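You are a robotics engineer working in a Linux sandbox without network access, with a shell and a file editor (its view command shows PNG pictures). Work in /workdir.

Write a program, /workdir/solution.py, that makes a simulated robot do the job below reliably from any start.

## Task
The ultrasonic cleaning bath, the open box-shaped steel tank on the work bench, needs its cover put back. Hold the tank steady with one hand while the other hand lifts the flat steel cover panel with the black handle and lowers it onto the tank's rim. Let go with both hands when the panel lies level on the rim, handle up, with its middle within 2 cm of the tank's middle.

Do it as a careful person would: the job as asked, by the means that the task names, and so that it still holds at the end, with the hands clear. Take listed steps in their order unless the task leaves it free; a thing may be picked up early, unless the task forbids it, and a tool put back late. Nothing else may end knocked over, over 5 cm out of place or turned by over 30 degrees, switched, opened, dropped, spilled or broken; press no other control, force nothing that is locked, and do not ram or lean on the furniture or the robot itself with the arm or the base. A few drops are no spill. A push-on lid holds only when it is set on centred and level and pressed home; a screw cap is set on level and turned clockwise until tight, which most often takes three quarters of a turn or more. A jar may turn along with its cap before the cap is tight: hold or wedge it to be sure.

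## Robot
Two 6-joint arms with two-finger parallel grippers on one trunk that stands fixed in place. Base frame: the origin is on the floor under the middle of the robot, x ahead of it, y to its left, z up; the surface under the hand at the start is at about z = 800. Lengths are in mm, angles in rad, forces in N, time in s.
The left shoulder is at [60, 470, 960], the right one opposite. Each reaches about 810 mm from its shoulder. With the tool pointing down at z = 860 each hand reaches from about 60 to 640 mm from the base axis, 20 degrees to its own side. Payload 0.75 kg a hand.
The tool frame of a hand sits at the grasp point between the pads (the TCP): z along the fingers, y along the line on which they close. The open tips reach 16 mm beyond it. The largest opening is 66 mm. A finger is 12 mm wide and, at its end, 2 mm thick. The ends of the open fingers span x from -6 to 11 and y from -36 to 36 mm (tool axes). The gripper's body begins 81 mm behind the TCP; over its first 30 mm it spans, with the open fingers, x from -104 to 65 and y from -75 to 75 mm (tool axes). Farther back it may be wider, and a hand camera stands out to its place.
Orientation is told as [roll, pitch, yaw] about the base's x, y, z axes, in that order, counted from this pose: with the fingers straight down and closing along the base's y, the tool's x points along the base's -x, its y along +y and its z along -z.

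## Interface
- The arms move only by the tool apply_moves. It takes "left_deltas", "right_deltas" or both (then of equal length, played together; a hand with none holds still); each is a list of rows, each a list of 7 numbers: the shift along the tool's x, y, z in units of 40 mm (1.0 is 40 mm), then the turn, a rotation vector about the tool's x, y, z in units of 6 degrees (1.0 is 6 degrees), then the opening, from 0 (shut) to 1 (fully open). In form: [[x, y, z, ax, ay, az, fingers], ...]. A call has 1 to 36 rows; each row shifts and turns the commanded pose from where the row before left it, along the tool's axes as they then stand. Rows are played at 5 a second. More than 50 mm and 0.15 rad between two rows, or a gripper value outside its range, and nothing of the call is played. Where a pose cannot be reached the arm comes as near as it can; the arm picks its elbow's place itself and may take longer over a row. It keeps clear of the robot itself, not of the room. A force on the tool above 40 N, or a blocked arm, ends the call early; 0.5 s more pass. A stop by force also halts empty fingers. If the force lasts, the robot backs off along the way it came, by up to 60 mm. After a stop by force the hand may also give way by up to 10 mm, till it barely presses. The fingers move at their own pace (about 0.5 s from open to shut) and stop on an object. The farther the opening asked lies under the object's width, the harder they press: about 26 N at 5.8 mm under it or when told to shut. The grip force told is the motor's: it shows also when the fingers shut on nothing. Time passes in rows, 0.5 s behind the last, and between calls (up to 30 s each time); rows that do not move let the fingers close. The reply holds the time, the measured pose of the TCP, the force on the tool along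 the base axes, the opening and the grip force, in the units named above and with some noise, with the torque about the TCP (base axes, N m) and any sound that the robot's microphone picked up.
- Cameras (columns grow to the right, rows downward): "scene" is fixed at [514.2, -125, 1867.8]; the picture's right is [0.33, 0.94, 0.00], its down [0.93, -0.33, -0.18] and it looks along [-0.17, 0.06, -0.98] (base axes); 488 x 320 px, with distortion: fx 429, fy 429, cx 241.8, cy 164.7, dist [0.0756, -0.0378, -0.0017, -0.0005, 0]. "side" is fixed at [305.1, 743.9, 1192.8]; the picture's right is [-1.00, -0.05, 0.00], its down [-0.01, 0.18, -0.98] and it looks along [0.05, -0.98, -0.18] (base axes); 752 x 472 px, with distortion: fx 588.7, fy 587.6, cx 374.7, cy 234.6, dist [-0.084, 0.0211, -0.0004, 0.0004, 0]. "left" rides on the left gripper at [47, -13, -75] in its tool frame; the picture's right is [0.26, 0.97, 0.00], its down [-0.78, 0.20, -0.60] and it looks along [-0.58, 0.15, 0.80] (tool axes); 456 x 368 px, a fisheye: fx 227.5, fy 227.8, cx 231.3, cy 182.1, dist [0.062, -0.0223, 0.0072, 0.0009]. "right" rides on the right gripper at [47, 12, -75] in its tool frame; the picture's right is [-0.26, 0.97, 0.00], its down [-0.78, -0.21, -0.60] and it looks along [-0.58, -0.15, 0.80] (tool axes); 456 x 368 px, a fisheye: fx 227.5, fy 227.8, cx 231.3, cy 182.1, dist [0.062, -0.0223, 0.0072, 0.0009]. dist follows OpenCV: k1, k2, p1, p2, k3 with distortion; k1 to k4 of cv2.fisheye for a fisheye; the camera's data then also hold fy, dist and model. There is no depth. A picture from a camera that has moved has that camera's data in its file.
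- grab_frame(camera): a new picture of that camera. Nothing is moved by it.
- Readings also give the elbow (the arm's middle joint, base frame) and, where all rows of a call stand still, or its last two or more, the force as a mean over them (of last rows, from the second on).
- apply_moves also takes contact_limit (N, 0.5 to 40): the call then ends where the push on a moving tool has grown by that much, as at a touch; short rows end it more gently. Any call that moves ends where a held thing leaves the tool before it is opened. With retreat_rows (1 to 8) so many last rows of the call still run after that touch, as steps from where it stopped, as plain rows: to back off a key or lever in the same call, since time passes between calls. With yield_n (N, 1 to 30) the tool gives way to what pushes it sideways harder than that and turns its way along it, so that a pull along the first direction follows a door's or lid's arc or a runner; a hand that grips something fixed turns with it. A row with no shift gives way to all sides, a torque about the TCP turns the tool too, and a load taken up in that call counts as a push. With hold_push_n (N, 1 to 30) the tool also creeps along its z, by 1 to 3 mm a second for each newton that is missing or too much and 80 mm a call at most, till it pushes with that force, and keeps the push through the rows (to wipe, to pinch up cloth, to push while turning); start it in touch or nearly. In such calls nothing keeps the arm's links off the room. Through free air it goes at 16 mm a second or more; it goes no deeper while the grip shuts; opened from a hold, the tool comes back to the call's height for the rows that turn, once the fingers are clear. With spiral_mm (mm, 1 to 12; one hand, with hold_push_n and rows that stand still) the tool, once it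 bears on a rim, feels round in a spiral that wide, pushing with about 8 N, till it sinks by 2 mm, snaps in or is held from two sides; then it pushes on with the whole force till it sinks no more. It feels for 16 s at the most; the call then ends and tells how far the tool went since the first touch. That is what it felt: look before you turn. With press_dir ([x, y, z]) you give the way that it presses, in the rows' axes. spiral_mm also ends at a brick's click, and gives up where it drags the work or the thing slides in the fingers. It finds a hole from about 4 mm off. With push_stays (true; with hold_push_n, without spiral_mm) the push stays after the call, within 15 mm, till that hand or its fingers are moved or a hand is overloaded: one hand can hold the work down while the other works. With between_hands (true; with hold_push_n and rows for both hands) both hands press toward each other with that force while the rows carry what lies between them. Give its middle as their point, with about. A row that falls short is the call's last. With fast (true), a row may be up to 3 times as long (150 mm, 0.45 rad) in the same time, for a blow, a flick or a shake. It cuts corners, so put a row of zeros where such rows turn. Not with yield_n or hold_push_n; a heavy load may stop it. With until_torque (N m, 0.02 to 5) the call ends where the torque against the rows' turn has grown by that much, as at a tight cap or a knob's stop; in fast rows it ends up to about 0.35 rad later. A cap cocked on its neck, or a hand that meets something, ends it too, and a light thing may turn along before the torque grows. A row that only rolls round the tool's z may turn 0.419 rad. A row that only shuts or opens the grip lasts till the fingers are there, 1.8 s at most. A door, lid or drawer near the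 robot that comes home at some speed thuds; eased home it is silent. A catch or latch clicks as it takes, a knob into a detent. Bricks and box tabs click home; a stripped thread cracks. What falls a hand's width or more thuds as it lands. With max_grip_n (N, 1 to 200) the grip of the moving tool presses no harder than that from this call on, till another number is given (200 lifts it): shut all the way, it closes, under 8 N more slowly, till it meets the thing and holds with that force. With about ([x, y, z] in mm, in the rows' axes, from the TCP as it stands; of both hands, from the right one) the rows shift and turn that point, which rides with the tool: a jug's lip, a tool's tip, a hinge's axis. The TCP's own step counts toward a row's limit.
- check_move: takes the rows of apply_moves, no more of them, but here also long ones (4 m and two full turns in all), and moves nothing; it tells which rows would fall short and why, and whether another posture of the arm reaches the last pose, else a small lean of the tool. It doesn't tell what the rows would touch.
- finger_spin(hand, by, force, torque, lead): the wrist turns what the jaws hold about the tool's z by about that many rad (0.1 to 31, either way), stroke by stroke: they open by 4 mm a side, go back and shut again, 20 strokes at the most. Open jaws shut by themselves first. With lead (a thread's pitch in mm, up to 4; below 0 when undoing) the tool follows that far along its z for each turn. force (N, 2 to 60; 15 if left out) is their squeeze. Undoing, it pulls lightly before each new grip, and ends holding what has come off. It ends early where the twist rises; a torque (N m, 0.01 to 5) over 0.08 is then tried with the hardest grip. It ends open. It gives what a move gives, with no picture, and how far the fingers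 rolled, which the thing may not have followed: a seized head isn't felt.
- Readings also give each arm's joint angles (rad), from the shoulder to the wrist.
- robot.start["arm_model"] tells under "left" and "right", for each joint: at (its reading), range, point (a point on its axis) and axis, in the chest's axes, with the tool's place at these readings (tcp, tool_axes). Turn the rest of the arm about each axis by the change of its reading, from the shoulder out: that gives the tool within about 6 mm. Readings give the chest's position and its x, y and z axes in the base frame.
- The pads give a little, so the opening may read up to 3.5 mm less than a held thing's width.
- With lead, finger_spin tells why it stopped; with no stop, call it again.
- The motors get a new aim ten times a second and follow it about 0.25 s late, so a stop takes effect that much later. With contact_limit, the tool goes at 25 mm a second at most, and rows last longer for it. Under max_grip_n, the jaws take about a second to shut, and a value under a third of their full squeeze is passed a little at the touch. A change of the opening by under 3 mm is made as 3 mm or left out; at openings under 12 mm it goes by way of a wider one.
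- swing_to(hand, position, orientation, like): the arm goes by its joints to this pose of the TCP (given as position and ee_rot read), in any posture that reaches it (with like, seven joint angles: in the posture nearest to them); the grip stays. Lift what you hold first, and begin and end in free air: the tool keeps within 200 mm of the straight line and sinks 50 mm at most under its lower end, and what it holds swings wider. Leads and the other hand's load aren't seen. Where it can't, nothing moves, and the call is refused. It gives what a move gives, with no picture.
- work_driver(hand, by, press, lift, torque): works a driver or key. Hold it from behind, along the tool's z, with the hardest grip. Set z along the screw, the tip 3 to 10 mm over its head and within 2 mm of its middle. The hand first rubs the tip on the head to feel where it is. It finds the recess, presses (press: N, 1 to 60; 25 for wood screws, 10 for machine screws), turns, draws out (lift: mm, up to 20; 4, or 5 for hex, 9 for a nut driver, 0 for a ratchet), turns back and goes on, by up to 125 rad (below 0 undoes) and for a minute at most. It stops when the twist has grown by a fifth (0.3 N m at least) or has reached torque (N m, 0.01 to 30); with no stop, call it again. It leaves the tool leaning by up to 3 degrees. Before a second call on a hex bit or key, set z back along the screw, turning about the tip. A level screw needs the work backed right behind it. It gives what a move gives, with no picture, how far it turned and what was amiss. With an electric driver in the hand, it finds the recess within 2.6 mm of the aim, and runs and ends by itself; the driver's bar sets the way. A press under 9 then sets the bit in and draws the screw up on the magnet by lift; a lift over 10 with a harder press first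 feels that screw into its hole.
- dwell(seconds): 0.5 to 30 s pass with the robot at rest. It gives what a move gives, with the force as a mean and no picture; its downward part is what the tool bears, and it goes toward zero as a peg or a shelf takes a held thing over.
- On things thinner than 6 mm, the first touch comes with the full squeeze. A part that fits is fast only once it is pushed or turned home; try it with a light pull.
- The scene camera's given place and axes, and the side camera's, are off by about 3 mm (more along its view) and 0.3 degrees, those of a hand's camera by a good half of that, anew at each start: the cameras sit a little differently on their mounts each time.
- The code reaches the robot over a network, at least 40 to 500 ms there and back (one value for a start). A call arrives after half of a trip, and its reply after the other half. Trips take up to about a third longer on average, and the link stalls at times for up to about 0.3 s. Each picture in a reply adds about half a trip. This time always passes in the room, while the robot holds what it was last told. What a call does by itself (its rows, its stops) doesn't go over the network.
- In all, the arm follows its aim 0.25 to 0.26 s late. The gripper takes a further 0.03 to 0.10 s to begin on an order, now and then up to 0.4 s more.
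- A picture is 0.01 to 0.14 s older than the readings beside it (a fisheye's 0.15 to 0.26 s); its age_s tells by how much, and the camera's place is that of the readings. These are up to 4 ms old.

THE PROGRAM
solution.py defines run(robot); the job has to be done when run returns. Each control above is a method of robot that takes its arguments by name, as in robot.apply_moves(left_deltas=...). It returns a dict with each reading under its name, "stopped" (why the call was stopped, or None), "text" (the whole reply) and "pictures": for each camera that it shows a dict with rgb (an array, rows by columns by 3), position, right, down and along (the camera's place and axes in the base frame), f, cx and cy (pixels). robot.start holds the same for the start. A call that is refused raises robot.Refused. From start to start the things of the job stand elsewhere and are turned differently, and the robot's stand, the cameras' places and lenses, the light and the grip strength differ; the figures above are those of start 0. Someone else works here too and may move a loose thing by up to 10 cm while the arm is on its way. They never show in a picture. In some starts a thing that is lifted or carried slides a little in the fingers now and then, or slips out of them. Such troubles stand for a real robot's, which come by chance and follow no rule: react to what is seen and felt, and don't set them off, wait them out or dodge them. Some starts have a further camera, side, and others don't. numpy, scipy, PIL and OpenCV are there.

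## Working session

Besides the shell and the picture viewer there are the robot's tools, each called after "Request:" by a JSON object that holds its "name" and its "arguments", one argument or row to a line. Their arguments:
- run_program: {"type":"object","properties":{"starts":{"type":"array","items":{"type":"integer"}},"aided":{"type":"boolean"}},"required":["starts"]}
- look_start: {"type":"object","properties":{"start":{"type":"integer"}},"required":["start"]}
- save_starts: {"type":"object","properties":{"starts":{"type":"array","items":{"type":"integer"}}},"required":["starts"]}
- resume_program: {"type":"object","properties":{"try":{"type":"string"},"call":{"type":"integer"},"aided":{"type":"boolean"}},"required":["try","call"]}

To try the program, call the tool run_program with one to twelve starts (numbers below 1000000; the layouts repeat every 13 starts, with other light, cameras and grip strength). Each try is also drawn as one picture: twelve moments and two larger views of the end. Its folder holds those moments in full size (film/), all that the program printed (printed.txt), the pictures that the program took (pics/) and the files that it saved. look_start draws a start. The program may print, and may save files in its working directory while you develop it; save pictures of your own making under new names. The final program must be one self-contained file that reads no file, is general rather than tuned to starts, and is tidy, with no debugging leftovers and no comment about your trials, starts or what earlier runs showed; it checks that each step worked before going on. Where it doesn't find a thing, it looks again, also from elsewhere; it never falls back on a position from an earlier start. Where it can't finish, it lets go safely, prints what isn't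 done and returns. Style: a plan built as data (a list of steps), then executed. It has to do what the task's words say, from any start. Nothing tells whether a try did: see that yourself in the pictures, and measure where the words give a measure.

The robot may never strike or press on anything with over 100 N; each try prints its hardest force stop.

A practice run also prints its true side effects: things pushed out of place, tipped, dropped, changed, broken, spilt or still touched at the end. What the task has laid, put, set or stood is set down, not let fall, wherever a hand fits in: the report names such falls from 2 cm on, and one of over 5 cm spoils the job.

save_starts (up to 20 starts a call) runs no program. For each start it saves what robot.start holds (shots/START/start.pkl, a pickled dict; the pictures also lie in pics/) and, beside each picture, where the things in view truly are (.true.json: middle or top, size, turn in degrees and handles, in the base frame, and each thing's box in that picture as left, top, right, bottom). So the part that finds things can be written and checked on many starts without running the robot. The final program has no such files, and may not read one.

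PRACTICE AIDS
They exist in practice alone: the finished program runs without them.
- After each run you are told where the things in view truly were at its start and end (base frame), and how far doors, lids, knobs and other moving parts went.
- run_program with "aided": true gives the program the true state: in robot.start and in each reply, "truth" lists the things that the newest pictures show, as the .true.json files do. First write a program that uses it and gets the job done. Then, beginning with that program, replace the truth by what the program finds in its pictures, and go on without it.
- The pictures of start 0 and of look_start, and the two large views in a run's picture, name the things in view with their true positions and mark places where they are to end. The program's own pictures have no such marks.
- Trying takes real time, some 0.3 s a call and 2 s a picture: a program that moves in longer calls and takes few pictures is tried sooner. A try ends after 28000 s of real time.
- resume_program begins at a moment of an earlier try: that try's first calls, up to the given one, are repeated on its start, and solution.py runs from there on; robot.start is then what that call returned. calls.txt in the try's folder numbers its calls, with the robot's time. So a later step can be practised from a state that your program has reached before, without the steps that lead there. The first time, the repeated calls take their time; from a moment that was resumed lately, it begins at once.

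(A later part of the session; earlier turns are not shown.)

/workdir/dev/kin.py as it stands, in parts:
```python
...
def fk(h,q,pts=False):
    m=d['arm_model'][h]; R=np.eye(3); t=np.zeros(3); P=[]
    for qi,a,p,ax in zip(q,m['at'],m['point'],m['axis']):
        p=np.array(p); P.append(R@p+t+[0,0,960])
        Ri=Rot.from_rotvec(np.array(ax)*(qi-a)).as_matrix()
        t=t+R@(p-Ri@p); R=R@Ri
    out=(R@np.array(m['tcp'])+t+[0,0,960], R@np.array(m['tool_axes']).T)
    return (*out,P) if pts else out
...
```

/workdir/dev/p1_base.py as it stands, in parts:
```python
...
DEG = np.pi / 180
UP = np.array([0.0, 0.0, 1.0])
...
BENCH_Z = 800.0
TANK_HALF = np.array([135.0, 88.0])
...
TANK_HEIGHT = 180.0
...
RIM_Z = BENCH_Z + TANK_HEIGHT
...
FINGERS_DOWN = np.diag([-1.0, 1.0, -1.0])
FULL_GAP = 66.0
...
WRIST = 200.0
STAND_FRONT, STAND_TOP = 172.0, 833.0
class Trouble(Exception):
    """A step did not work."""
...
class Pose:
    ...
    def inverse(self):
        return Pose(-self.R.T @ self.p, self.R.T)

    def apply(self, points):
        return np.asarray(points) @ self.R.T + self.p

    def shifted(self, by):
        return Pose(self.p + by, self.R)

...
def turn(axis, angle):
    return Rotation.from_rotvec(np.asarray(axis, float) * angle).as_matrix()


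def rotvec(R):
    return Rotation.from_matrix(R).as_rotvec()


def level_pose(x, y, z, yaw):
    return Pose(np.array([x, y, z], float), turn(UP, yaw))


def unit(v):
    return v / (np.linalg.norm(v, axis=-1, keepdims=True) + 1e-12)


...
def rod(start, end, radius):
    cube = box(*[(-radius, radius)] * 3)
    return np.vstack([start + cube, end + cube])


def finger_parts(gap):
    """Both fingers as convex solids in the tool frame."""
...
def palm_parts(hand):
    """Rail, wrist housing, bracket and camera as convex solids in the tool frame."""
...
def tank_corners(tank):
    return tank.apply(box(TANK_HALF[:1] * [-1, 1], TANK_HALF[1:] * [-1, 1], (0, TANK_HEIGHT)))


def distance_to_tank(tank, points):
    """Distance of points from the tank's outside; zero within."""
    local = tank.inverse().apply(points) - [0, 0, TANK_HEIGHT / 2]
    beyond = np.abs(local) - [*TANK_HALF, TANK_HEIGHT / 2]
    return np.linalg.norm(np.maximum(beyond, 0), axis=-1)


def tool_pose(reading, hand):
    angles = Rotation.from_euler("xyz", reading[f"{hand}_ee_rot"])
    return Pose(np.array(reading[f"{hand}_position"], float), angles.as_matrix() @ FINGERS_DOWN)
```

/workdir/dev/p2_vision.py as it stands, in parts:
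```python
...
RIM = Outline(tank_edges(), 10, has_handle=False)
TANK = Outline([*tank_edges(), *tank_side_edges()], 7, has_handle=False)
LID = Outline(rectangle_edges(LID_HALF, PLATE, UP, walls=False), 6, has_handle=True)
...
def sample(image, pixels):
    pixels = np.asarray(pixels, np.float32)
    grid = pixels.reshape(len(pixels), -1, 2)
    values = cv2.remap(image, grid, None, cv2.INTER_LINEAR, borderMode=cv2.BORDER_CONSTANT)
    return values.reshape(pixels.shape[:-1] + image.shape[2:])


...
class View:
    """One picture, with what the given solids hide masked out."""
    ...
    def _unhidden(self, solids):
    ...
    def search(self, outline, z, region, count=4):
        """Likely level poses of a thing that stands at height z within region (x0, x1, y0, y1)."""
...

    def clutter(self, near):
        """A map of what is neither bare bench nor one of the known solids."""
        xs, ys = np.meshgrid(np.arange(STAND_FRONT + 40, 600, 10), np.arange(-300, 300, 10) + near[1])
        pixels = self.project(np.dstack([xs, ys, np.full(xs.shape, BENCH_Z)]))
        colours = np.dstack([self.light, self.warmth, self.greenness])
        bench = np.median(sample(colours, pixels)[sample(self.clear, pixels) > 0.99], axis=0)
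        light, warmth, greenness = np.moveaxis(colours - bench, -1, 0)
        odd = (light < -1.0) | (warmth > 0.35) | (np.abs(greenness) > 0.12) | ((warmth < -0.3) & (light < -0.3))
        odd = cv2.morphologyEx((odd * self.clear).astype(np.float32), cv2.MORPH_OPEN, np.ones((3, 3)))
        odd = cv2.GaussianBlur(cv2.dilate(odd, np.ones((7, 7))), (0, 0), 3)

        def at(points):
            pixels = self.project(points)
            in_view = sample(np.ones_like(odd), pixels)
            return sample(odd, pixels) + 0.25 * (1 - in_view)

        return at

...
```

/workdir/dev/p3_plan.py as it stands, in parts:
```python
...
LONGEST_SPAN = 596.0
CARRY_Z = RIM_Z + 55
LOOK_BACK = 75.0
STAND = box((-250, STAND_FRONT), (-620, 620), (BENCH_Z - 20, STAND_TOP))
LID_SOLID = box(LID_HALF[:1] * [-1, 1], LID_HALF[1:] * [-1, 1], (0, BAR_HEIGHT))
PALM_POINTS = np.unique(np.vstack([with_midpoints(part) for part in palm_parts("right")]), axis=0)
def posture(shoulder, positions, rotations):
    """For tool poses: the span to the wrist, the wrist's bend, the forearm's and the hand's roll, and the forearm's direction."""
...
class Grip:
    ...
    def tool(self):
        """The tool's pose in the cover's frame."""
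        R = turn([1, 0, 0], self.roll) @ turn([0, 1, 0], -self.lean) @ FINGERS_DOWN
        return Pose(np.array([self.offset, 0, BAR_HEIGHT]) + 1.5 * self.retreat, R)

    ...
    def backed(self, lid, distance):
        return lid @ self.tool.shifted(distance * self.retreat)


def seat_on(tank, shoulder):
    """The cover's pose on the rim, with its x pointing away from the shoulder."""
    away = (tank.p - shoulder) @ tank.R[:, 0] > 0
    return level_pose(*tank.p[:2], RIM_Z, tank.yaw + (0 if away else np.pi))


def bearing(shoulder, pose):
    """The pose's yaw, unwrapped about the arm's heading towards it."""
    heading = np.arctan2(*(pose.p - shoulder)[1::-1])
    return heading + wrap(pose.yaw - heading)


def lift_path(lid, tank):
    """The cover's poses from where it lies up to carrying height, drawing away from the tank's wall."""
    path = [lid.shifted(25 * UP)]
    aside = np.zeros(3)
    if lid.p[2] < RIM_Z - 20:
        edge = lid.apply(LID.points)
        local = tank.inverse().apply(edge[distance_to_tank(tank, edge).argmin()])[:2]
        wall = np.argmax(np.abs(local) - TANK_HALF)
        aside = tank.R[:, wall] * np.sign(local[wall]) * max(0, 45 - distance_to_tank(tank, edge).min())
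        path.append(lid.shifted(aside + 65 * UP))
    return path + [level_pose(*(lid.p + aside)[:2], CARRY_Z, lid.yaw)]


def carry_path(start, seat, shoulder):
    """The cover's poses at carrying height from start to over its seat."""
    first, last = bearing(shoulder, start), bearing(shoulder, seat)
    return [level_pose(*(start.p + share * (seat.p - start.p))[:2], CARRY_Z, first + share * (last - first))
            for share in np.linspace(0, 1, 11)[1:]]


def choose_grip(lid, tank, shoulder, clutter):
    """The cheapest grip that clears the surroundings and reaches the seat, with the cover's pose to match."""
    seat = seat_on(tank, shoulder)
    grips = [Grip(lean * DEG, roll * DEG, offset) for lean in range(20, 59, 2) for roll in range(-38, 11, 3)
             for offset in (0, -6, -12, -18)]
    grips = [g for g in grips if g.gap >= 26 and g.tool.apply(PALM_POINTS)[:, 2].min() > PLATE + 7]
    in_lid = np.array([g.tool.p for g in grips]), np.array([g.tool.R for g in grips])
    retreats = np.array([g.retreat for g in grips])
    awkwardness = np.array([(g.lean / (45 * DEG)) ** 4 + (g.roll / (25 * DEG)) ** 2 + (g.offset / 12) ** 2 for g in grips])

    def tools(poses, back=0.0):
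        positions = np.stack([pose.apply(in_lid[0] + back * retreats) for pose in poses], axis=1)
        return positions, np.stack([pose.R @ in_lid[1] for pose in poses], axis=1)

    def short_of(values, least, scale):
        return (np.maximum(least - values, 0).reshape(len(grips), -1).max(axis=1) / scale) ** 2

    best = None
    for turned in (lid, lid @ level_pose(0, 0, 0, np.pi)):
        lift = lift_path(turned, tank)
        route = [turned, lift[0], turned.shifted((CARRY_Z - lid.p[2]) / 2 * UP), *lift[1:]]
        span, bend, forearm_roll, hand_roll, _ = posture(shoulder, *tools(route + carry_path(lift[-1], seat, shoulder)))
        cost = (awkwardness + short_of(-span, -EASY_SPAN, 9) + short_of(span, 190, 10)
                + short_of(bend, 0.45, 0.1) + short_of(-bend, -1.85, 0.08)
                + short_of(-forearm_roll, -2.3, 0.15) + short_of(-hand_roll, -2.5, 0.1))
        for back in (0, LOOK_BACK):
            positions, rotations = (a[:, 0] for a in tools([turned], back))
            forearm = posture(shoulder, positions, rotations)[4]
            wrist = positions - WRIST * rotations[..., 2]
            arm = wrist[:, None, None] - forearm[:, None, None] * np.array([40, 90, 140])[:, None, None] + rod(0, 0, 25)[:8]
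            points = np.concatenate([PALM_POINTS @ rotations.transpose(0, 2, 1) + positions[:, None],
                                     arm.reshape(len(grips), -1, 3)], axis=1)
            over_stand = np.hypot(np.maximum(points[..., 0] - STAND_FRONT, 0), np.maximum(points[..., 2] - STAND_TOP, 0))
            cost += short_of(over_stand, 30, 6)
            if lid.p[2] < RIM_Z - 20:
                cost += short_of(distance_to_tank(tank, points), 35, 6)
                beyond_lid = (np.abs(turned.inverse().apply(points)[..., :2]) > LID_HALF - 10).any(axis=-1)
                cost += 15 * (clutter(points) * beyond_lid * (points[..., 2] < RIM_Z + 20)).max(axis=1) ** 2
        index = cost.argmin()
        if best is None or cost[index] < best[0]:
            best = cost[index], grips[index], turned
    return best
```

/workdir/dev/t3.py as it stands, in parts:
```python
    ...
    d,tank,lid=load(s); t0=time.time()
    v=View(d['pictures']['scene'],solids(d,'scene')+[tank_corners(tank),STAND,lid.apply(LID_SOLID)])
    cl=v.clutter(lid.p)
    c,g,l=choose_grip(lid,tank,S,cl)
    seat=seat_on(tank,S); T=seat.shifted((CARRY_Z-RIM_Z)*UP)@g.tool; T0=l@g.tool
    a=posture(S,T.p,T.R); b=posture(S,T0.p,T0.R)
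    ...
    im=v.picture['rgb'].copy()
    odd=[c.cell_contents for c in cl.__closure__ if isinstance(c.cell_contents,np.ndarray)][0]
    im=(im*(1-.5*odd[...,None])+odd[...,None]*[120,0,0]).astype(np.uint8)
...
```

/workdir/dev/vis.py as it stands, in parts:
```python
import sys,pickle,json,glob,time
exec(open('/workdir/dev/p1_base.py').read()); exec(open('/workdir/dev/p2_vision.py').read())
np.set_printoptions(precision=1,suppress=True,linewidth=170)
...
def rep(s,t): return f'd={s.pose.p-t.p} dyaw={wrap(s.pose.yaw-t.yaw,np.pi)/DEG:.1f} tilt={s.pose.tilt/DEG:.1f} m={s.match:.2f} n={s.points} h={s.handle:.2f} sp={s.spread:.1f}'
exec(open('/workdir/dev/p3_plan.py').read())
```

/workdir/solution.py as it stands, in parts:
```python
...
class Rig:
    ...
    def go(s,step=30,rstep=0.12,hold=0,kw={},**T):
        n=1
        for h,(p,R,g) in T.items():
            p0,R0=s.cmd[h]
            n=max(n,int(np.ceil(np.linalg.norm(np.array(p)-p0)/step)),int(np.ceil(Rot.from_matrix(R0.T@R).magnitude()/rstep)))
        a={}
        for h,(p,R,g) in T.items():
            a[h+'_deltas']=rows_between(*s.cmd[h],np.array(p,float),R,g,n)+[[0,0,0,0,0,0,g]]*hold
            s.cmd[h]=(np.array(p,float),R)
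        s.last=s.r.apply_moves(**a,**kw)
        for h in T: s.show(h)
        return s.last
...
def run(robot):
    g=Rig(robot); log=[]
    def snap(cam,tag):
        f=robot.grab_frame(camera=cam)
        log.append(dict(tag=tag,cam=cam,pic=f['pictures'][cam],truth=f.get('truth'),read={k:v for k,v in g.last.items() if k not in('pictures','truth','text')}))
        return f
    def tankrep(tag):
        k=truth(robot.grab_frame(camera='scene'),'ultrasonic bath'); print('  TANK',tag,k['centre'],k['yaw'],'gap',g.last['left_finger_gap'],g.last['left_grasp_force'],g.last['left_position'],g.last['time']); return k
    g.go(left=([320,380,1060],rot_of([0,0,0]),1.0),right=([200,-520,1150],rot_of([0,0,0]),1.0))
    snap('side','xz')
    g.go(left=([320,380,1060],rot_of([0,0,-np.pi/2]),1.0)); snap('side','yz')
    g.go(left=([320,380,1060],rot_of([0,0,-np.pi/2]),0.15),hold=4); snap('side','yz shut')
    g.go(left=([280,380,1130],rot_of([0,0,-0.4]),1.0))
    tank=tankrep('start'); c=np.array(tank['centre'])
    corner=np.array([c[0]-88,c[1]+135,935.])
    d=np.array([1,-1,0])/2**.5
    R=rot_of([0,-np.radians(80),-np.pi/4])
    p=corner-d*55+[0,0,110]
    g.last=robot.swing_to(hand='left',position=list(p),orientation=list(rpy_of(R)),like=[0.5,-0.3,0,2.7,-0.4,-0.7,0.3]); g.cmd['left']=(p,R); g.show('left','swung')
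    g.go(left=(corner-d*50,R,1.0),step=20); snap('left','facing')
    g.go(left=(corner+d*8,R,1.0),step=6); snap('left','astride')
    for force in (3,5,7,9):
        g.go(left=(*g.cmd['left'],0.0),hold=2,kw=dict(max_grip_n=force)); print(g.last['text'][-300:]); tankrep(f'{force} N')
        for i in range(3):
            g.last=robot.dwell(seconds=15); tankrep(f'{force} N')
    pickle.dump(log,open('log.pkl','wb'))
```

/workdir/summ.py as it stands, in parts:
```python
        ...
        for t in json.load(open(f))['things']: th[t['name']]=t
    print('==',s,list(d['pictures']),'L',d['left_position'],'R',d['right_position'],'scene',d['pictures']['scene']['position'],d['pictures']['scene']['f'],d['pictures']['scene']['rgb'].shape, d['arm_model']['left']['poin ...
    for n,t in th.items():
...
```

```bash
cd /workdir; python - <<'E'
import re
s=open('dev/p3_plan.py').read()
s=s.replace('''CARRY_Z = RIM_Z + 55
''','''CARRY_Z = RIM_Z + 55
HOVER_Z = RIM_Z + 28
''')
s=s.replace("+ 1.5 * self.retreat, R)","+ 5 * self.retreat, R)")
s=s.replace('''    """The cover's poses at carrying height from start to over its seat."""
    first, last = bearing(shoulder, start), bearing(shoulder, seat)
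    return [level_pose(*(start.p + share * (seat.p - start.p))[:2], CARRY_Z, first + share * (last - first))
            for share in np.linspace(0, 1, 11)[1:]]
''','''    """The cover's poses at carrying height from start to just short of its seat."""
    first, last = bearing(shoulder, start), bearing(shoulder, seat)
    end = seat.p - 30 * unit(seat.p - shoulder)
    return [level_pose(*(start.p + share * (end - start.p))[:2], CARRY_Z, first + share * (last - first))
            for share in np.linspace(0, 1, 11)[1:]]
''')
s=s.replace("for lean in range(20, 59, 2) for roll in range(-38, 11, 3)","for lean in range(10, 59, 3) for roll in range(-48, 11, 3)")
s=s.replace("g.gap >= 26 and g.tool.apply(PALM_POINTS)[:, 2].min() > PLATE + 7","g.gap >= 22 and g.tool.apply(PALM_POINTS)[:, 2].min() > PLATE + 10")
s=s.replace("(g.roll / (25 * DEG)) ** 2","(g.roll / (30 * DEG)) ** 2")
s=s.replace("tools(route + carry_path(lift[-1], seat, shoulder)))","tools(route + carry_path(lift[-1], seat, shoulder) + [seat.shifted((HOVER_Z - RIM_Z) * UP)]))")
s=s.replace("cost += 15 *","cost += 60 *")
s=s.replace("short_of(-hand_roll, -2.5, 0.1)","short_of(-hand_roll, -2.65, 0.08)")
open('dev/p3_plan.py','w').write(s)
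s=open('dev/t3.py').read()
s=s.replace("(CARRY_Z-RIM_Z)","(HOVER_Z-RIM_Z)")
open('dev/t3.py','w').write(s)
E
python dev/t3.py $(seq 0 19)
```

```text
0 cost 10.4 lean 37 roll -42 off -6 gap 25 yaw 88 palm 14 | hover span 559 bend 0.62 | pick span 191 bend 0.72 q4 2.45 q6 2.37 tankclr 254  0.4s
1 cost 5.2 lean 55 roll -9 off -12 gap 48 yaw 7 palm 19 | hover span 573 bend 0.87 | pick span 405 bend 0.68 q4 1.65 q6 2.06 tankclr 45  0.4s
2 cost 1.1 lean 40 roll -18 off 0 gap 40 yaw -8 palm 42 | hover span 565 bend 0.92 | pick span 410 bend 0.84 q4 1.06 q6 1.55 tankclr 58  0.4s
3 cost 28.6 lean 58 roll -6 off -18 gap 48 yaw -3 palm 14 | hover span 602 bend 0.99 | pick span 428 bend 1.02 q4 1.33 q6 2.15 tankclr 39  0.3s
4 cost 2.7 lean 52 roll -21 off -6 gap 40 yaw -8 palm 22 | hover span 566 bend 0.72 | pick span 377 bend 1.05 q4 1.23 q6 1.93 tankclr 66  0.3s
5 cost 1.1 lean 40 roll -18 off 0 gap 40 yaw -5 palm 42 | hover span 565 bend 0.92 | pick span 343 bend 0.95 q4 1.00 q6 1.83 tankclr 65  0.4s
6 cost 12.4 lean 34 roll -42 off -6 gap 25 yaw 91 palm 17 | hover span 566 bend 0.70 | pick span 203 bend 0.62 q4 2.63 q6 2.32 tankclr 220  0.4s
7 cost 35.6 lean 43 roll -30 off -18 gap 29 yaw 169 palm 27 | hover span 588 bend 0.83 | pick span 543 bend 1.63 q4 0.74 q6 2.94 tankclr 109  0.4s
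8 cost 2.2 lean 49 roll -21 off 0 gap 39 yaw 8 palm 27 | hover span 540 bend 0.70 | pick span 342 bend 0.84 q4 1.43 q6 1.91 tankclr 39  0.5s
9 cost 26.1 lean 58 roll -9 off -18 gap 48 yaw 6 palm 14 | hover span 599 bend 0.93 | pick span 435 bend 0.81 q4 1.53 q6 2.03 tankclr 35  0.6s
10 cost 5.4 lean 49 roll -36 off -12 gap 28 yaw 13 palm 12 | hover span 573 bend 0.61 | pick span 381 bend 1.00 q4 1.38 q6 1.64 tankclr 54  0.4s
11 cost 10.8 lean 58 roll -27 off -18 gap 36 yaw 15 palm 11 | hover span 575 bend 0.61 | pick span 423 bend 0.83 q4 1.67 q6 1.80 tankclr 63  0.3s
12 cost 8.8 lean 55 roll -12 off -6 gap 48 yaw -71 palm 18 | hover span 573 bend 0.83 | pick span 431 bend 1.53 q4 0.68 q6 2.34 tankclr 58  0.3s
13 cost 11.5 lean 34 roll -42 off -6 gap 25 yaw 88 palm 17 | hover span 566 bend 0.70 | pick span 190 bend 0.66 q4 2.55 q6 2.33 tankclr 246  0.3s
14 cost 5.2 lean 55 roll -9 off -12 gap 48 yaw 7 palm 19 | hover span 573 bend 0.87 | pick span 405 bend 0.68 q4 1.65 q6 2.06 tankclr 45  0.4s
15 cost 1.1 lean 40 roll -18 off 0 gap 40 yaw -8 palm 42 | hover span 565 bend 0.92 | pick span 410 bend 0.84 q4 1.06 q6 1.55 tankclr 58  0.4s
16 cost 25.8 lean 58 roll -9 off -18 gap 48 yaw -3 palm 14 | hover span 599 bend 0.93 | pick span 434 bend 1.04 q4 1.30 q6 2.08 tankclr 38  0.3s
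17 cost 2.7 lean 52 roll -21 off -6 gap 40 yaw -8 palm 22 | hover span 566 bend 0.72 | pick span 377 bend 1.05 q4 1.23 q6 1.93 tankclr 66  0.3s
18 cost 1.1 lean 40 roll -18 off 0 gap 40 yaw -5 palm 42 | hover span 565 bend 0.92 | pick span 343 bend 0.95 q4 1.00 q6 1.83 tankclr 65  0.3s
19 cost 12.4 lean 34 roll -42 off -6 gap 25 yaw 91 palm 17 | hover span 566 bend 0.70 | pick span 203 bend 0.62 q4 2.63 q6 2.32 tankclr 220  0.3s
```

```bash
cd /workdir; sed -i 's/^STAND = box.*/STAND = box((-250, STAND_FRONT + 40), (-620, 620), (BENCH_Z - 20, STAND_TOP))/' dev/p3_plan.py; python dev/t3.py 3 7 9 16 6 0 11 12
```

```text
3 cost 13.6 lean 58 roll -21 off -18 gap 44 yaw -3 palm 12 | hover span 583 bend 0.71 | pick span 456 bend 1.17 q4 1.23 q6 1.84 tankclr 28  0.4s
7 cost 9.9 lean 55 roll -27 off -18 gap 35 yaw -11 palm 16 | hover span 575 bend 0.70 | pick span 440 bend 1.21 q4 1.17 q6 1.76 tankclr 33  0.3s
9 cost 26.1 lean 58 roll -9 off -18 gap 48 yaw 6 palm 14 | hover span 599 bend 0.93 | pick span 435 bend 0.81 q4 1.53 q6 2.03 tankclr 35  0.3s
16 cost 13.6 lean 58 roll -21 off -18 gap 44 yaw -3 palm 12 | hover span 583 bend 0.71 | pick span 456 bend 1.17 q4 1.23 q6 1.84 tankclr 28  0.3s
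6 cost 12.4 lean 34 roll -42 off -6 gap 25 yaw 91 palm 17 | hover span 566 bend 0.70 | pick span 203 bend 0.62 q4 2.63 q6 2.32 tankclr 220  0.3s
0 cost 10.4 lean 37 roll -42 off -6 gap 25 yaw 88 palm 14 | hover span 559 bend 0.62 | pick span 191 bend 0.72 q4 2.45 q6 2.37 tankclr 254  0.3s
11 cost 10.8 lean 58 roll -27 off -18 gap 36 yaw 15 palm 11 | hover span 575 bend 0.61 | pick span 423 bend 0.83 q4 1.67 q6 1.80 tankclr 63  0.3s
12 cost 8.8 lean 55 roll -12 off -6 gap 48 yaw -71 palm 18 | hover span 573 bend 0.83 | pick span 431 bend 1.53 q4 0.68 q6 2.34 tankclr 58  0.3s
```

View /workdir/pics/m.png

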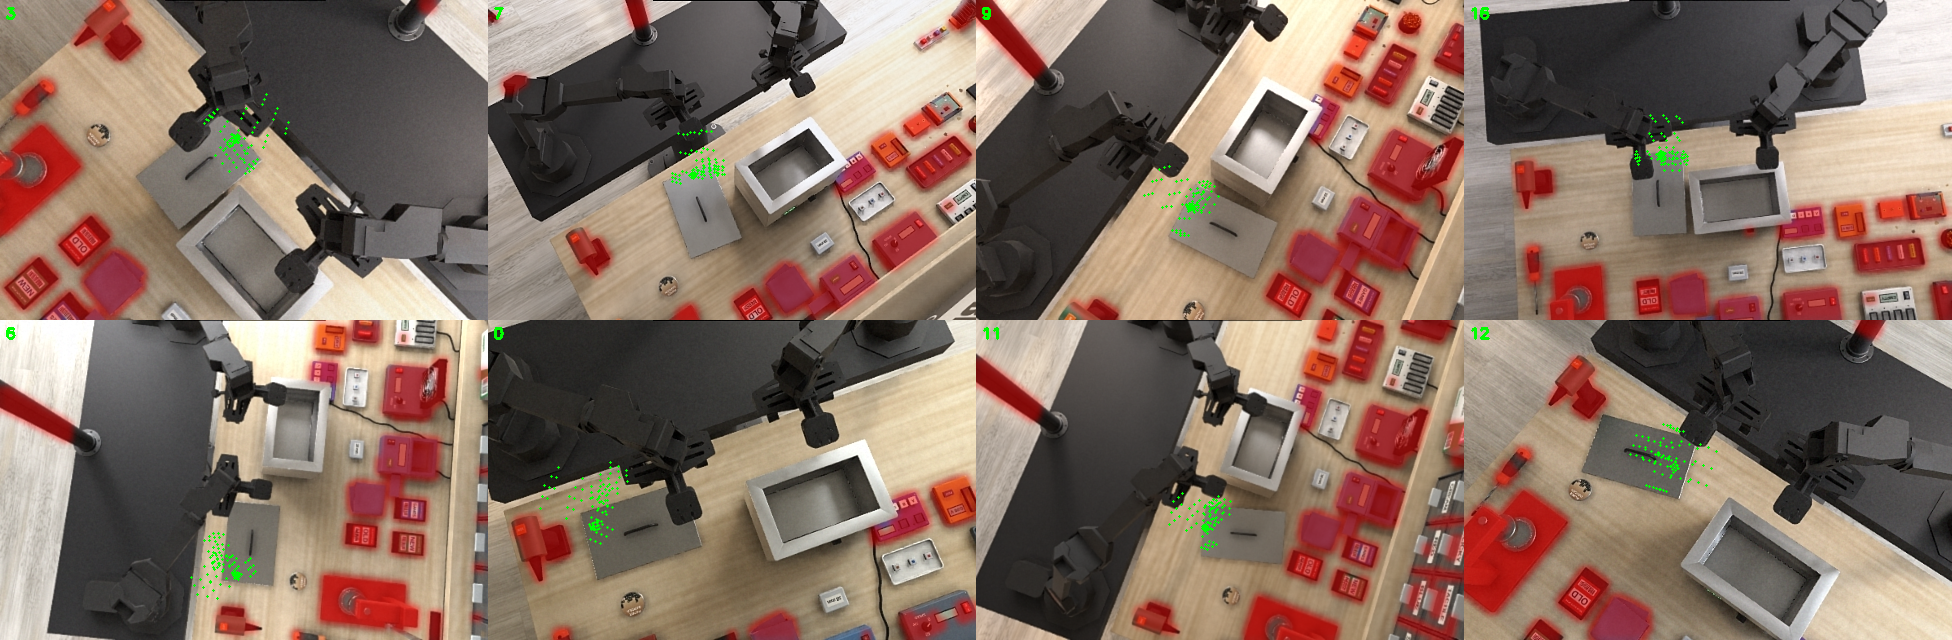

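```bash
cd /workdir; python - <<'E'
s=open('dev/p3_plan.py').read()
s=s.replace("LOOK_BACK = 75.0\n","OFF_BAR = 20.0          # how far back the fingers are clear of the handle\n")
s=s.replace('''    path = [lid.shifted(25 * UP)]
    aside = np.zeros(3)
''','''    aside = np.zeros(3)
''')
s=s.replace('''        path.append(lid.shifted(aside + 65 * UP))
    return path + [level_pose(*(lid.p + aside)[:2], CARRY_Z, lid.yaw)]
''','''    return [lid.shifted(aside / 3 + 20 * UP), lid.shifted(aside + 55 * UP),
            level_pose(*(lid.p + aside)[:2], CARRY_Z, lid.yaw)]
''')
s=s.replace('''        route = [turned, lift[0], turned.shifted((CARRY_Z - lid.p[2]) / 2 * UP), *lift[1:]]
        span, bend, forearm_roll, hand_roll, _ = posture(shoulder, *tools(route + carry_path(lift[-1], seat, shoulder) + [seat.shifted((HOVER_Z - RIM_Z) * UP)]))
''','''        route = [turned, *lift, lift[-1].shifted((lift[-2].p - lift[-1].p) / 2),
                 *carry_path(lift[-1], seat, shoulder), seat.shifted((HOVER_Z - RIM_Z) * UP)]
        span, bend, forearm_roll, hand_roll, _ = posture(shoulder, *tools(route))
''')
s=s.replace('''        for back in (0, LOOK_BACK):
            positions, rotations = (a[:, 0] for a in tools([turned], back))
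''','''        for pose, back, room in ((turned, 0, 24), (lift[1], OFF_BAR, 35)):
            positions, rotations = (a[:, 0] for a in tools([pose], back))
''')
s=s.replace("short_of(distance_to_tank(tank, points), 35, 6)","short_of(distance_to_tank(tank, points), room, 5)")
open('dev/p3_plan.py','w').write(s)
E
python dev/t3.py $(seq 0 12)
cat > dev/p4_motion.py <<'E'

# ------------------------------------------------------------------ motion

ROWS_PER_CALL = 32
SAG = 7.0


def subdivided(start, aims, pace):
    """Poses from start through the aims, at most pace apart."""
    track = []
    for aim in aims:
        change = rotvec(aim.R @ start.R.T)
        count = int(np.ceil(max(np.linalg.norm(aim.p - start.p), 250 * np.linalg.norm(change), 1e-6) / pace))
        track += [Pose(start.p + share * (aim.p - start.p), turn(change, share) @ start.R)
                  for share in np.arange(1, count + 1) / count]
        start = aim
    return track


class Arm:
    """One arm: its readings, and the pose and opening that it was last told."""

    def __init__(self, rig, name):
        self.rig, self.name = rig, name
        chest = np.array(rig.reading["chest position"])
        self.shoulder = chest + rig.reading["arm_model"][name]["point"][1]
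        self.command = self.pose
        self.opening = 1.0

    @property
    def pose(self):
        return tool_pose(self.rig.reading, self.name)

    @property
    def gap(self):
        return self.rig.reading[f"{self.name}_finger_gap"]

    @property
    def squeeze(self):
        return self.rig.reading[f"{self.name}_grasp_force"]

    def span(self, pose):
        return np.linalg.norm(pose.apply([0, 0, -WRIST]) - self.shoulder)

    def within_reach(self, pose):
        excess = max(0, self.span(pose) - LONGEST_SPAN)
        reach = pose.apply([0, 0, -WRIST]) - self.shoulder
        return pose.shifted(-excess * np.linalg.norm(reach) / np.linalg.norm(reach[:2]) * unit(reach * [1, 1, 0]))

    def solids(self, camera):
        """The parts of the arm that can hide something from that camera."""
        parts = finger_parts(self.gap) + palm_parts(self.name)[:1 if camera == self.name else None]
        solids = [self.pose.apply(part) for part in parts]
        if camera != self.name:
            elbow = np.array(self.rig.reading[f"{self.name}_elbow"])
            solids += [rod(self.pose.apply([0, 0, -WRIST]), elbow, 32), rod(elbow, self.shoulder, 32)]
        return solids

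    def play(self, track, rest=0, **options):
        """Plays the poses as rows, then rests; returns why the call was stopped, or None."""
        rows = []
        for pose in track:
            step = self.command.inverse() @ pose
            rows.append([*(step.p / 40), *(rotvec(step.R) / (6 * DEG)), self.opening])
            self.command = pose
        rows += [[0, 0, 0, 0, 0, 0, self.opening]] * rest
        rows = [[float(value) for value in row] for row in rows]
        return self.rig.call("apply_moves", **{f"{self.name}_deltas": rows}, **options)

    def follow(self, aims, pace):
        track = subdivided(self.command, [self.within_reach(aim) for aim in aims], pace)
        stops = 0
        while track:
            part, track = track[:ROWS_PER_CALL], track[ROWS_PER_CALL:]
            stopped = self.play(part, rest=0 if track else 1)
            if stopped:
                stops += 1
                if stops > 2:
                    raise Trouble(f"the {self.name} arm was stopped: {stopped}")
                reached = np.argmin([np.linalg.norm(pose.p - self.pose.p) for pose in part])
                track = subdivided(self.command, part[reached:] + track, pace)

    def travel(self, path, pace=28):
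        """Moves through the poses, allowing only for the arm's sag."""
        self.follow([pose.shifted(SAG * UP) for pose in path], pace)

    def steer(self, target, tolerance=2.0, pace=10, rounds=4):
        """Brings the measured pose to target, making up for the soft joints."""
        for _ in range(rounds):
            shift, change = target.p - self.pose.p, rotvec(target.R @ self.pose.R.T)
            if max(np.linalg.norm(shift), 120 * np.linalg.norm(change)) < tolerance:
                return
            lag = self.command.p - self.pose.p
            lag *= min(1, 28 / (np.linalg.norm(lag) + 1e-9))
            self.follow([Pose(target.p + lag, turn(change, 1) @ self.command.R)], pace)

    def swing(self, pose, like):
        angles = Rotation.from_matrix(pose.R @ FINGERS_DOWN).as_euler("xyz")
        self.command = pose
        stopped = self.rig.call("swing_to", hand=self.name, position=pose.p.tolist(),
                                orientation=angles.tolist(), like=list(like))
        if stopped:
            raise Trouble(f"the {self.name} arm was stopped: {stopped}")

    def set_gap(self, gap, rest=4, **options):
        self.opening = float(np.clip(gap / FULL_GAP, 0, 1))
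        self.play([], rest, **options)


class Rig:
    """The robot, with its newest readings."""

    def __init__(self, robot):
        self.robot = robot
        self.reading = dict(robot.start)
        self.left, self.right = Arm(self, "left"), Arm(self, "right")

    def call(self, control, **arguments):
        try:
            reply = getattr(self.robot, control)(**arguments)
        except self.robot.Refused as refusal:
            reply = {"stopped": f"refused: {refusal}"}
        self.reading.update(reply)
        if reply["stopped"]:
            for arm in (self.left, self.right):
                arm.command = arm.pose
        return reply["stopped"]

    def look(self, camera, hiding=()):
        picture = self.robot.grab_frame(camera=camera)["pictures"][camera]
        return View(picture, [*self.left.solids(camera), *self.right.solids(camera), *hiding])
E
cat > dev/p5_steps.py <<'E'

# ------------------------------------------------------------------- steps

WORK_AREA = (230, 680, -520, 400)
PARKED = {"left": Pose(np.array([280.0, 380, 1130]), turn(UP, -0.4) @ FINGERS_DOWN),
          "right": Pose(np.array([200.0, -520, 1150]), FINGERS_DOWN)}
HOLD_POSTURE = (0.5, -0.3, 0, 2.7, -0.4, -0.7, 0.3)
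HOLD_FORCE = 8.0
SCENE_DOUBT = (6, 6, 3, 0.005, 0.005, 0.05)
FIRST_DOUBT = (9, 9, 8, 0.05, 0.05, 0.05)
NEXT_DOUBT = (3, 3, 3, 0.015, 0.015, 0.015)


@dataclass
class Job:
    rig: Rig
    tank: Pose = None
    lid: Pose = None
    clutter: object = None
    grip: Grip = None
    in_hand: Pose = None
    corner_gap: float = None


def best_sighting(view, outline, heights):
    sightings = [view.fit(outline, guess, SCENE_DOUBT) for z in heights for guess in view.search(outline, z, WORK_AREA)]
    sightings = [s for s in sightings if s.match > 0.8 and (s.handle > 0.7 or not outline.has_handle)]
    return max(sightings, key=lambda s: s.points * s.match, default=None)


def see_from_hand(job, arm, outline, guess, doubt, hiding=()):
    view = job.rig.look(arm.name, hiding)
    sighting = view.fit(outline, guess, doubt, pivot=arm.pose.apply([0, 0, -WRIST / 2]), trials=4000)
    if sighting.match < 0.6 or (outline.has_handle and sighting.handle < 0.5):
        raise Trouble("it is not where it was")
    return sighting.pose


def park(job):
    for arm in (job.rig.left, job.rig.right):
        arm.travel([PARKED[arm.name]], pace=35)


def find_tank(job):
    sighting = best_sighting(job.rig.look("scene"), RIM, [BENCH_Z])
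    if sighting is None:
        raise Trouble("the tank is not in sight")
    job.tank = level_pose(*sighting.pose.p[:2], BENCH_Z, sighting.pose.yaw)


def find_cover(job):
    view = job.rig.look("scene", [tank_corners(job.tank)])
    sighting = best_sighting(view, LID, [BENCH_Z])
    if sighting is None:
        raise Trouble("the cover is not in sight")
    job.lid = level_pose(*sighting.pose.p[:2], BENCH_Z, sighting.pose.yaw)
    job.clutter = view.clutter(job.lid, STAND, job.lid.apply(LID_SOLID))


def corner_hold(tank):
    """The left tool's pose, in the tank's frame, astride the corner nearest to it."""
    signs = np.sign(tank.R[:, :2].T @ [-1, 1, 0])
    inward = unit(np.append(-signs, 0))
    R = turn(UP, np.arctan2(inward[1], inward[0])) @ turn([0, 1, 0], -80 * DEG) @ FINGERS_DOWN
    return Pose(np.append(signs * TANK_HALF, TANK_HEIGHT - 45) + 4 * inward, R), inward


def hold_tank(job):
    left = job.rig.left
    hold, inward = corner_hold(job.tank)
    left.swing(job.tank @ hold.shifted(-60 * inward + 110 * UP), HOLD_POSTURE)
    left.travel([job.tank @ hold.shifted(-55 * inward)], pace=20)
    seen = see_from_hand(job, left, TANK, job.tank, FIRST_DOUBT)
    left.steer(seen @ hold.shifted(-20 * inward), tolerance=3)
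    seen = see_from_hand(job, left, TANK, seen, NEXT_DOUBT)
    left.steer(seen @ hold, pace=6)
    pinch(job)


def pinch(job):
    left = job.rig.left
    left.set_gap(26, rest=8, max_grip_n=HOLD_FORCE)
    if left.squeeze < 3:
        raise Trouble("the left fingers did not meet the tank")


def reach_handle(job):
    right = job.rig.right
    _, job.grip, lid = choose_grip(job.lid, job.tank, right.shoulder, job.clutter)
    grip = job.grip
    _, over, high = lift_path(lid, job.tank)
    right.opening = (grip.gap + 14) / FULL_GAP
    right.travel([grip.backed(high, OFF_BAR)])
    right.travel([grip.backed(over, OFF_BAR)], pace=20)
    hiding = [tank_corners(job.tank)] if lid.p[2] < RIM_Z - 20 else []
    seen = see_from_hand(job, right, LID, lid, FIRST_DOUBT)
    right.steer(grip.backed(seen.shifted(8 * UP), OFF_BAR), tolerance=3)
    seen = see_from_hand(job, right, LID, seen, NEXT_DOUBT)
    right.opening = grip.gap / FULL_GAP
    right.steer(grip.backed(seen, OFF_BAR), tolerance=3, pace=6)
    right.steer(grip.backed(seen, 4), pace=6)
    seen = see_from_hand(job, right, LID, seen, NEXT_DOUBT)
    right.steer(grip.backed(seen, 0), pace=4, rounds=2)
    job.lid = seen


def grip_handle(job):
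    right = job.rig.right
    right.set_gap(0, rest=5)
    if not 4 < right.gap < 13:
        raise Trouble("the fingers missed the handle")
    job.in_hand = right.pose.inverse() @ job.lid


def check_carried(job):
    right = job.rig.right
    if right.gap < 3:
        raise Trouble("the cover slipped out")
    job.in_hand = right.pose.inverse() @ see_from_hand(job, right, LID, right.pose @ job.in_hand, (4, 4, 4, 0.04, 0.04, 0.04))


def lift_cover(job):
    right = job.rig.right
    low, over, high = (pose @ job.in_hand.inverse() for pose in lift_path(job.lid, job.tank))
    right.steer(low, tolerance=6, pace=6, rounds=2)
    check_carried(job)
    right.travel([over, high], pace=18)
    check_carried(job)


def carry_cover(job):
    right = job.rig.right
    seat = seat_on(job.tank, right.shoulder)
    right.steer(level_pose(*(right.pose @ job.in_hand).p[:2], CARRY_Z, (right.pose @ job.in_hand).yaw) @ job.in_hand.inverse(), tolerance=6, rounds=2)
    path = carry_path(right.pose @ job.in_hand, seat, right.shoulder)
    right.travel([pose.shifted(6 * UP) @ job.in_hand.inverse() for pose in path], pace=18)
    check_carried(job)
    right.steer(seat.shifted((HOVER_Z - RIM_Z) * UP) @ job.in_hand.inverse(), tolerance=3)


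def lower_cover(job):
    right = job.rig.right
    job.rig.look("scene"); job.rig.look("left")
    for _ in range(11):
        right.follow([right.command.shifted(-5 * UP)], 5)
    job.rig.look("scene"); job.rig.look("left"); job.rig.look("right")


def release_cover(job):
    right = job.rig.right
    right.set_gap(job.grip.gap)
    lid = right.pose @ job.in_hand
    right.steer(job.grip.backed(lid, OFF_BAR + 5), tolerance=6, pace=6, rounds=2)
    right.travel([right.pose.shifted(25 * UP - 40 * unit(lid.p - right.shoulder)), PARKED["right"]])
    job.rig.look("scene")


def release_tank(job):
    left = job.rig.left
    left.set_gap(FULL_GAP, rest=6)
    away = -55 * unit(left.pose.R[:, 2] * [1, 1, 0])
    left.travel([left.pose.shifted(away), left.pose.shifted(away + 110 * UP)], pace=12)
    job.rig.look("scene")


PLAN = [park, find_tank, find_cover, hold_tank, reach_handle, grip_handle, lift_cover, carry_cover, lower_cover,
        release_cover, release_tank]


def run(robot):
    job = Job(Rig(robot))
    for step in PLAN:
        step(job)
E
python - <<'E'
s=open('/workdir/dev/p2_vision.py').read()
s=s.replace('''    def clutter(self, near):
        """A map of what is neither bare bench nor one of the known solids."""
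        xs, ys = np.meshgrid(np.arange(STAND_FRONT + 40, 600, 10), np.arange(-300, 300, 10) + near[1])
''','''    def clutter(self, near, *known):
        """A map of what is neither bare bench nor one of the known solids."""
        clear = self.clear * self._unhidden(known)
        xs, ys = np.meshgrid(np.arange(STAND_FRONT + 40, 600, 10), np.arange(-300, 300, 10) + near.p[1])
''').replace("[sample(self.clear, pixels) > 0.99], axis=0)","[sample(clear, pixels) > 0.99], axis=0)").replace("(odd * self.clear)","(odd * clear)")
open('/workdir/dev/p2_vision.py','w').write(s)
s=open('/workdir/dev/t3.py').read()
s=s.replace("v.clutter(lid.p)","v.clutter(lid)").replace("if isinstance(c.cell_contents,np.ndarray)][0]","if isinstance(c.cell_contents,np.ndarray)][0]")
open('/workdir/dev/t3.py','w').write(s)
E
cat > dev/debug.py <<'E'

# ---- development wrapper
import pickle, traceback
np.set_printoptions(precision=1, suppress=True, linewidth=200)
_LOG = []
_STEP = ['']
def _true(things, name):
    for t in things or []:
        if t['name'] == name: return t
def _fmt(t):
    return 'none' if t is None else f"{t['centre']} y{t['yaw']:.0f} t{t['tilt']} z{t['foot_top_z'][0]:.0f}"
_call, _look, _fit, _run, _choose = Rig.call, Rig.look, View.fit, run, choose_grip
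def call(self, control, **a):
    r = _call(self, control, **a)
    for arm in (self.left, self.right):
        if f'{arm.name}_deltas' in a or a.get('hand') == arm.name:
            R = self.reading; n = arm.name
            print(f"  {_STEP[0][:10]:10s} {n[0]} t{R['time']:.0f} n{len(a.get(n+'_deltas',[]))} p{arm.pose.p} lag{arm.command.p-arm.pose.p} {rotvec(arm.command.R@arm.pose.R.T)/DEG} F{np.array(R[n+'_wrist_force'])} sp{arm.span(arm.pose):.0f} g{arm.gap}/{arm.squeeze} L{self.left.gap}/{self.left.squeeze}", r or '')
            if _STEP[0] in TRUTH_STEPS and 'truth' in self.robot.start:
                th = self.robot.grab_frame(camera='scene').get('truth')
                print('        TRUE lid', _fmt(_true(th, 'bath lid')), ' tank', _fmt(_true(th, 'ultrasonic bath')), ' T', R[n+'_wrist_torque'], 'q', R[n+'_joint angles'])
    return r
class _Spy:
    def __init__(s, robot): s._r = robot; s.frame = None
    def __getattr__(s, k): return getattr(s._r, k)
    def grab_frame(s, camera): s.frame = s._r.grab_frame(camera=camera); return s.frame
def look(self, camera, hiding=()):
    v = _look(self, camera, hiding); th = self.robot.frame.get('truth')
    v.entry = dict(tag=_STEP[0], cam=camera, pic=v.picture, truth=th, hiding=list(hiding), fits=[], read={k: x for k, x in self.reading.items() if k not in ('pictures', 'truth', 'text')})
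    _LOG.append(v.entry)
    if th: print(f'    look {len(_LOG)-1} {camera} TRUE lid', _fmt(_true(th, 'bath lid')), ' tank', _fmt(_true(th, 'ultrasonic bath')))
    return v
def fit(self, outline, guess, doubt, **k):
    s = _fit(self, outline, guess, doubt, **k)
    name = 'LID' if outline is LID else 'RIM' if outline is RIM else 'TANK'
    self.entry['fits'].append(dict(outline=name, guess=(guess.p, guess.R), pose=(s.pose.p, s.pose.R), match=s.match, points=s.points, handle=s.handle, doubt=doubt))
    if s.match > 0.75 or self.entry['cam'] != 'scene' or k:
        print(f"    fit {len(_LOG)-1} {self.entry['cam']} {name} p{s.pose.p} y{s.pose.yaw/DEG:.1f} up{s.pose.R[:2,2]/DEG} d{s.pose.p-guess.p} m{s.match:.2f} n{s.points} h{s.handle:.2f} sp{s.spread:.1f}")
    return s
def choose_grip(*a):
    c, g, l = _choose(*a); print(f'    grip cost {c:.1f} lean {g.lean/DEG:.0f} roll {g.roll/DEG:.0f} off {g.offset} gap {g.gap:.0f} yaw {l.yaw/DEG:.0f}'); return c, g, l
Rig.call, Rig.look, View.fit = call, look, fit
def _named(f):
    def g(job):
        _STEP[0] = f.__name__; print('STEP', f.__name__); return f(job)
    g.__name__ = f.__name__; g.__doc__ = f.__doc__
    return g
def run(robot):
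    for i, s in enumerate(PLAN):
        PLAN[i] = _named(s) if callable(s) else type(s)(*[_named(x) if j == 1 else x for j, x in enumerate(s)])
    try: _run(_Spy(robot))
    except Exception: print(traceback.format_exc())
    pickle.dump(_LOG, open('log.pkl', 'wb'))
E
cat > build.sh <<'E'
#!/bin/bash
cd /workdir
cat dev/p1_base.py dev/p2_vision.py dev/p3_plan.py dev/p4_motion.py dev/p5_steps.py > solution.py
if [ "$1" != final ]; then echo "TRUTH_STEPS = '$1'.split(',')" >> solution.py; cat dev/debug.py >> solution.py; fi
python -c "import solution"
E
chmod +x build.sh; ./build.sh lower_cover,release_cover,grip_handle
```

```text
0 cost 5.5 lean 37 roll -42 off 0 gap 25 yaw 88 palm 14 | hover span 564 bend 0.64 | pick span 193 bend 0.71 q4 2.48 q6 2.37 tankclr 249  0.3s
1 cost 2.7 lean 52 roll -21 off -6 gap 40 yaw 7 palm 22 | hover span 566 bend 0.72 | pick span 432 bend 0.80 q4 1.42 q6 1.70 tankclr 30  0.3s
2 cost 1.1 lean 40 roll -18 off 0 gap 40 yaw -8 palm 42 | hover span 565 bend 0.92 | pick span 410 bend 0.84 q4 1.06 q6 1.55 tankclr 58  0.3s
3 cost 10.8 lean 58 roll -24 off -18 gap 39 yaw -3 palm 11 | hover span 579 bend 0.66 | pick span 461 bend 1.20 q4 1.22 q6 1.78 tankclr 21  0.3s
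4 cost 2.3 lean 43 roll -36 off 0 gap 27 yaw -8 palm 18 | hover span 562 bend 0.61 | pick span 427 bend 1.24 q4 1.00 q6 1.53 tankclr 43  0.3s
5 cost 1.1 lean 40 roll -18 off 0 gap 40 yaw -5 palm 42 | hover span 565 bend 0.92 | pick span 343 bend 0.95 q4 1.00 q6 1.83 tankclr 65  0.3s
6 cost 6.4 lean 37 roll -42 off 0 gap 25 yaw 91 palm 14 | hover span 564 bend 0.64 | pick span 206 bend 0.68 q4 2.56 q6 2.36 tankclr 222  0.3s
7 cost 7.6 lean 55 roll -30 off -18 gap 32 yaw -11 palm 14 | hover span 570 bend 0.65 | pick span 445 bend 1.24 q4 1.16 q6 1.71 tankclr 26  0.3s
8 cost 1.1 lean 40 roll -18 off 0 gap 40 yaw 8 palm 42 | hover span 565 bend 0.92 | pick span 357 bend 0.77 q4 1.17 q6 1.66 tankclr 33  0.3s
9 cost 11.0 lean 58 roll -27 off -18 gap 36 yaw 6 palm 11 | hover span 575 bend 0.61 | pick span 462 bend 1.01 q4 1.41 q6 1.67 tankclr 19  0.3s
10 cost 5.0 lean 46 roll -39 off -12 gap 27 yaw 13 palm 10 | hover span 572 bend 0.59 | pick span 393 bend 1.04 q4 1.30 q6 1.53 tankclr 44  0.3s
11 cost 7.7 lean 49 roll -36 off -18 gap 28 yaw 15 palm 12 | hover span 577 bend 0.59 | pick span 455 bend 0.94 q4 1.36 q6 1.40 tankclr 30  0.3s
12 cost 8.8 lean 55 roll -12 off -6 gap 48 yaw -71 palm 18 | hover span 573 bend 0.83 | pick span 431 bend 1.53 q4 0.68 q6 2.34 tankclr 58  0.3s
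```

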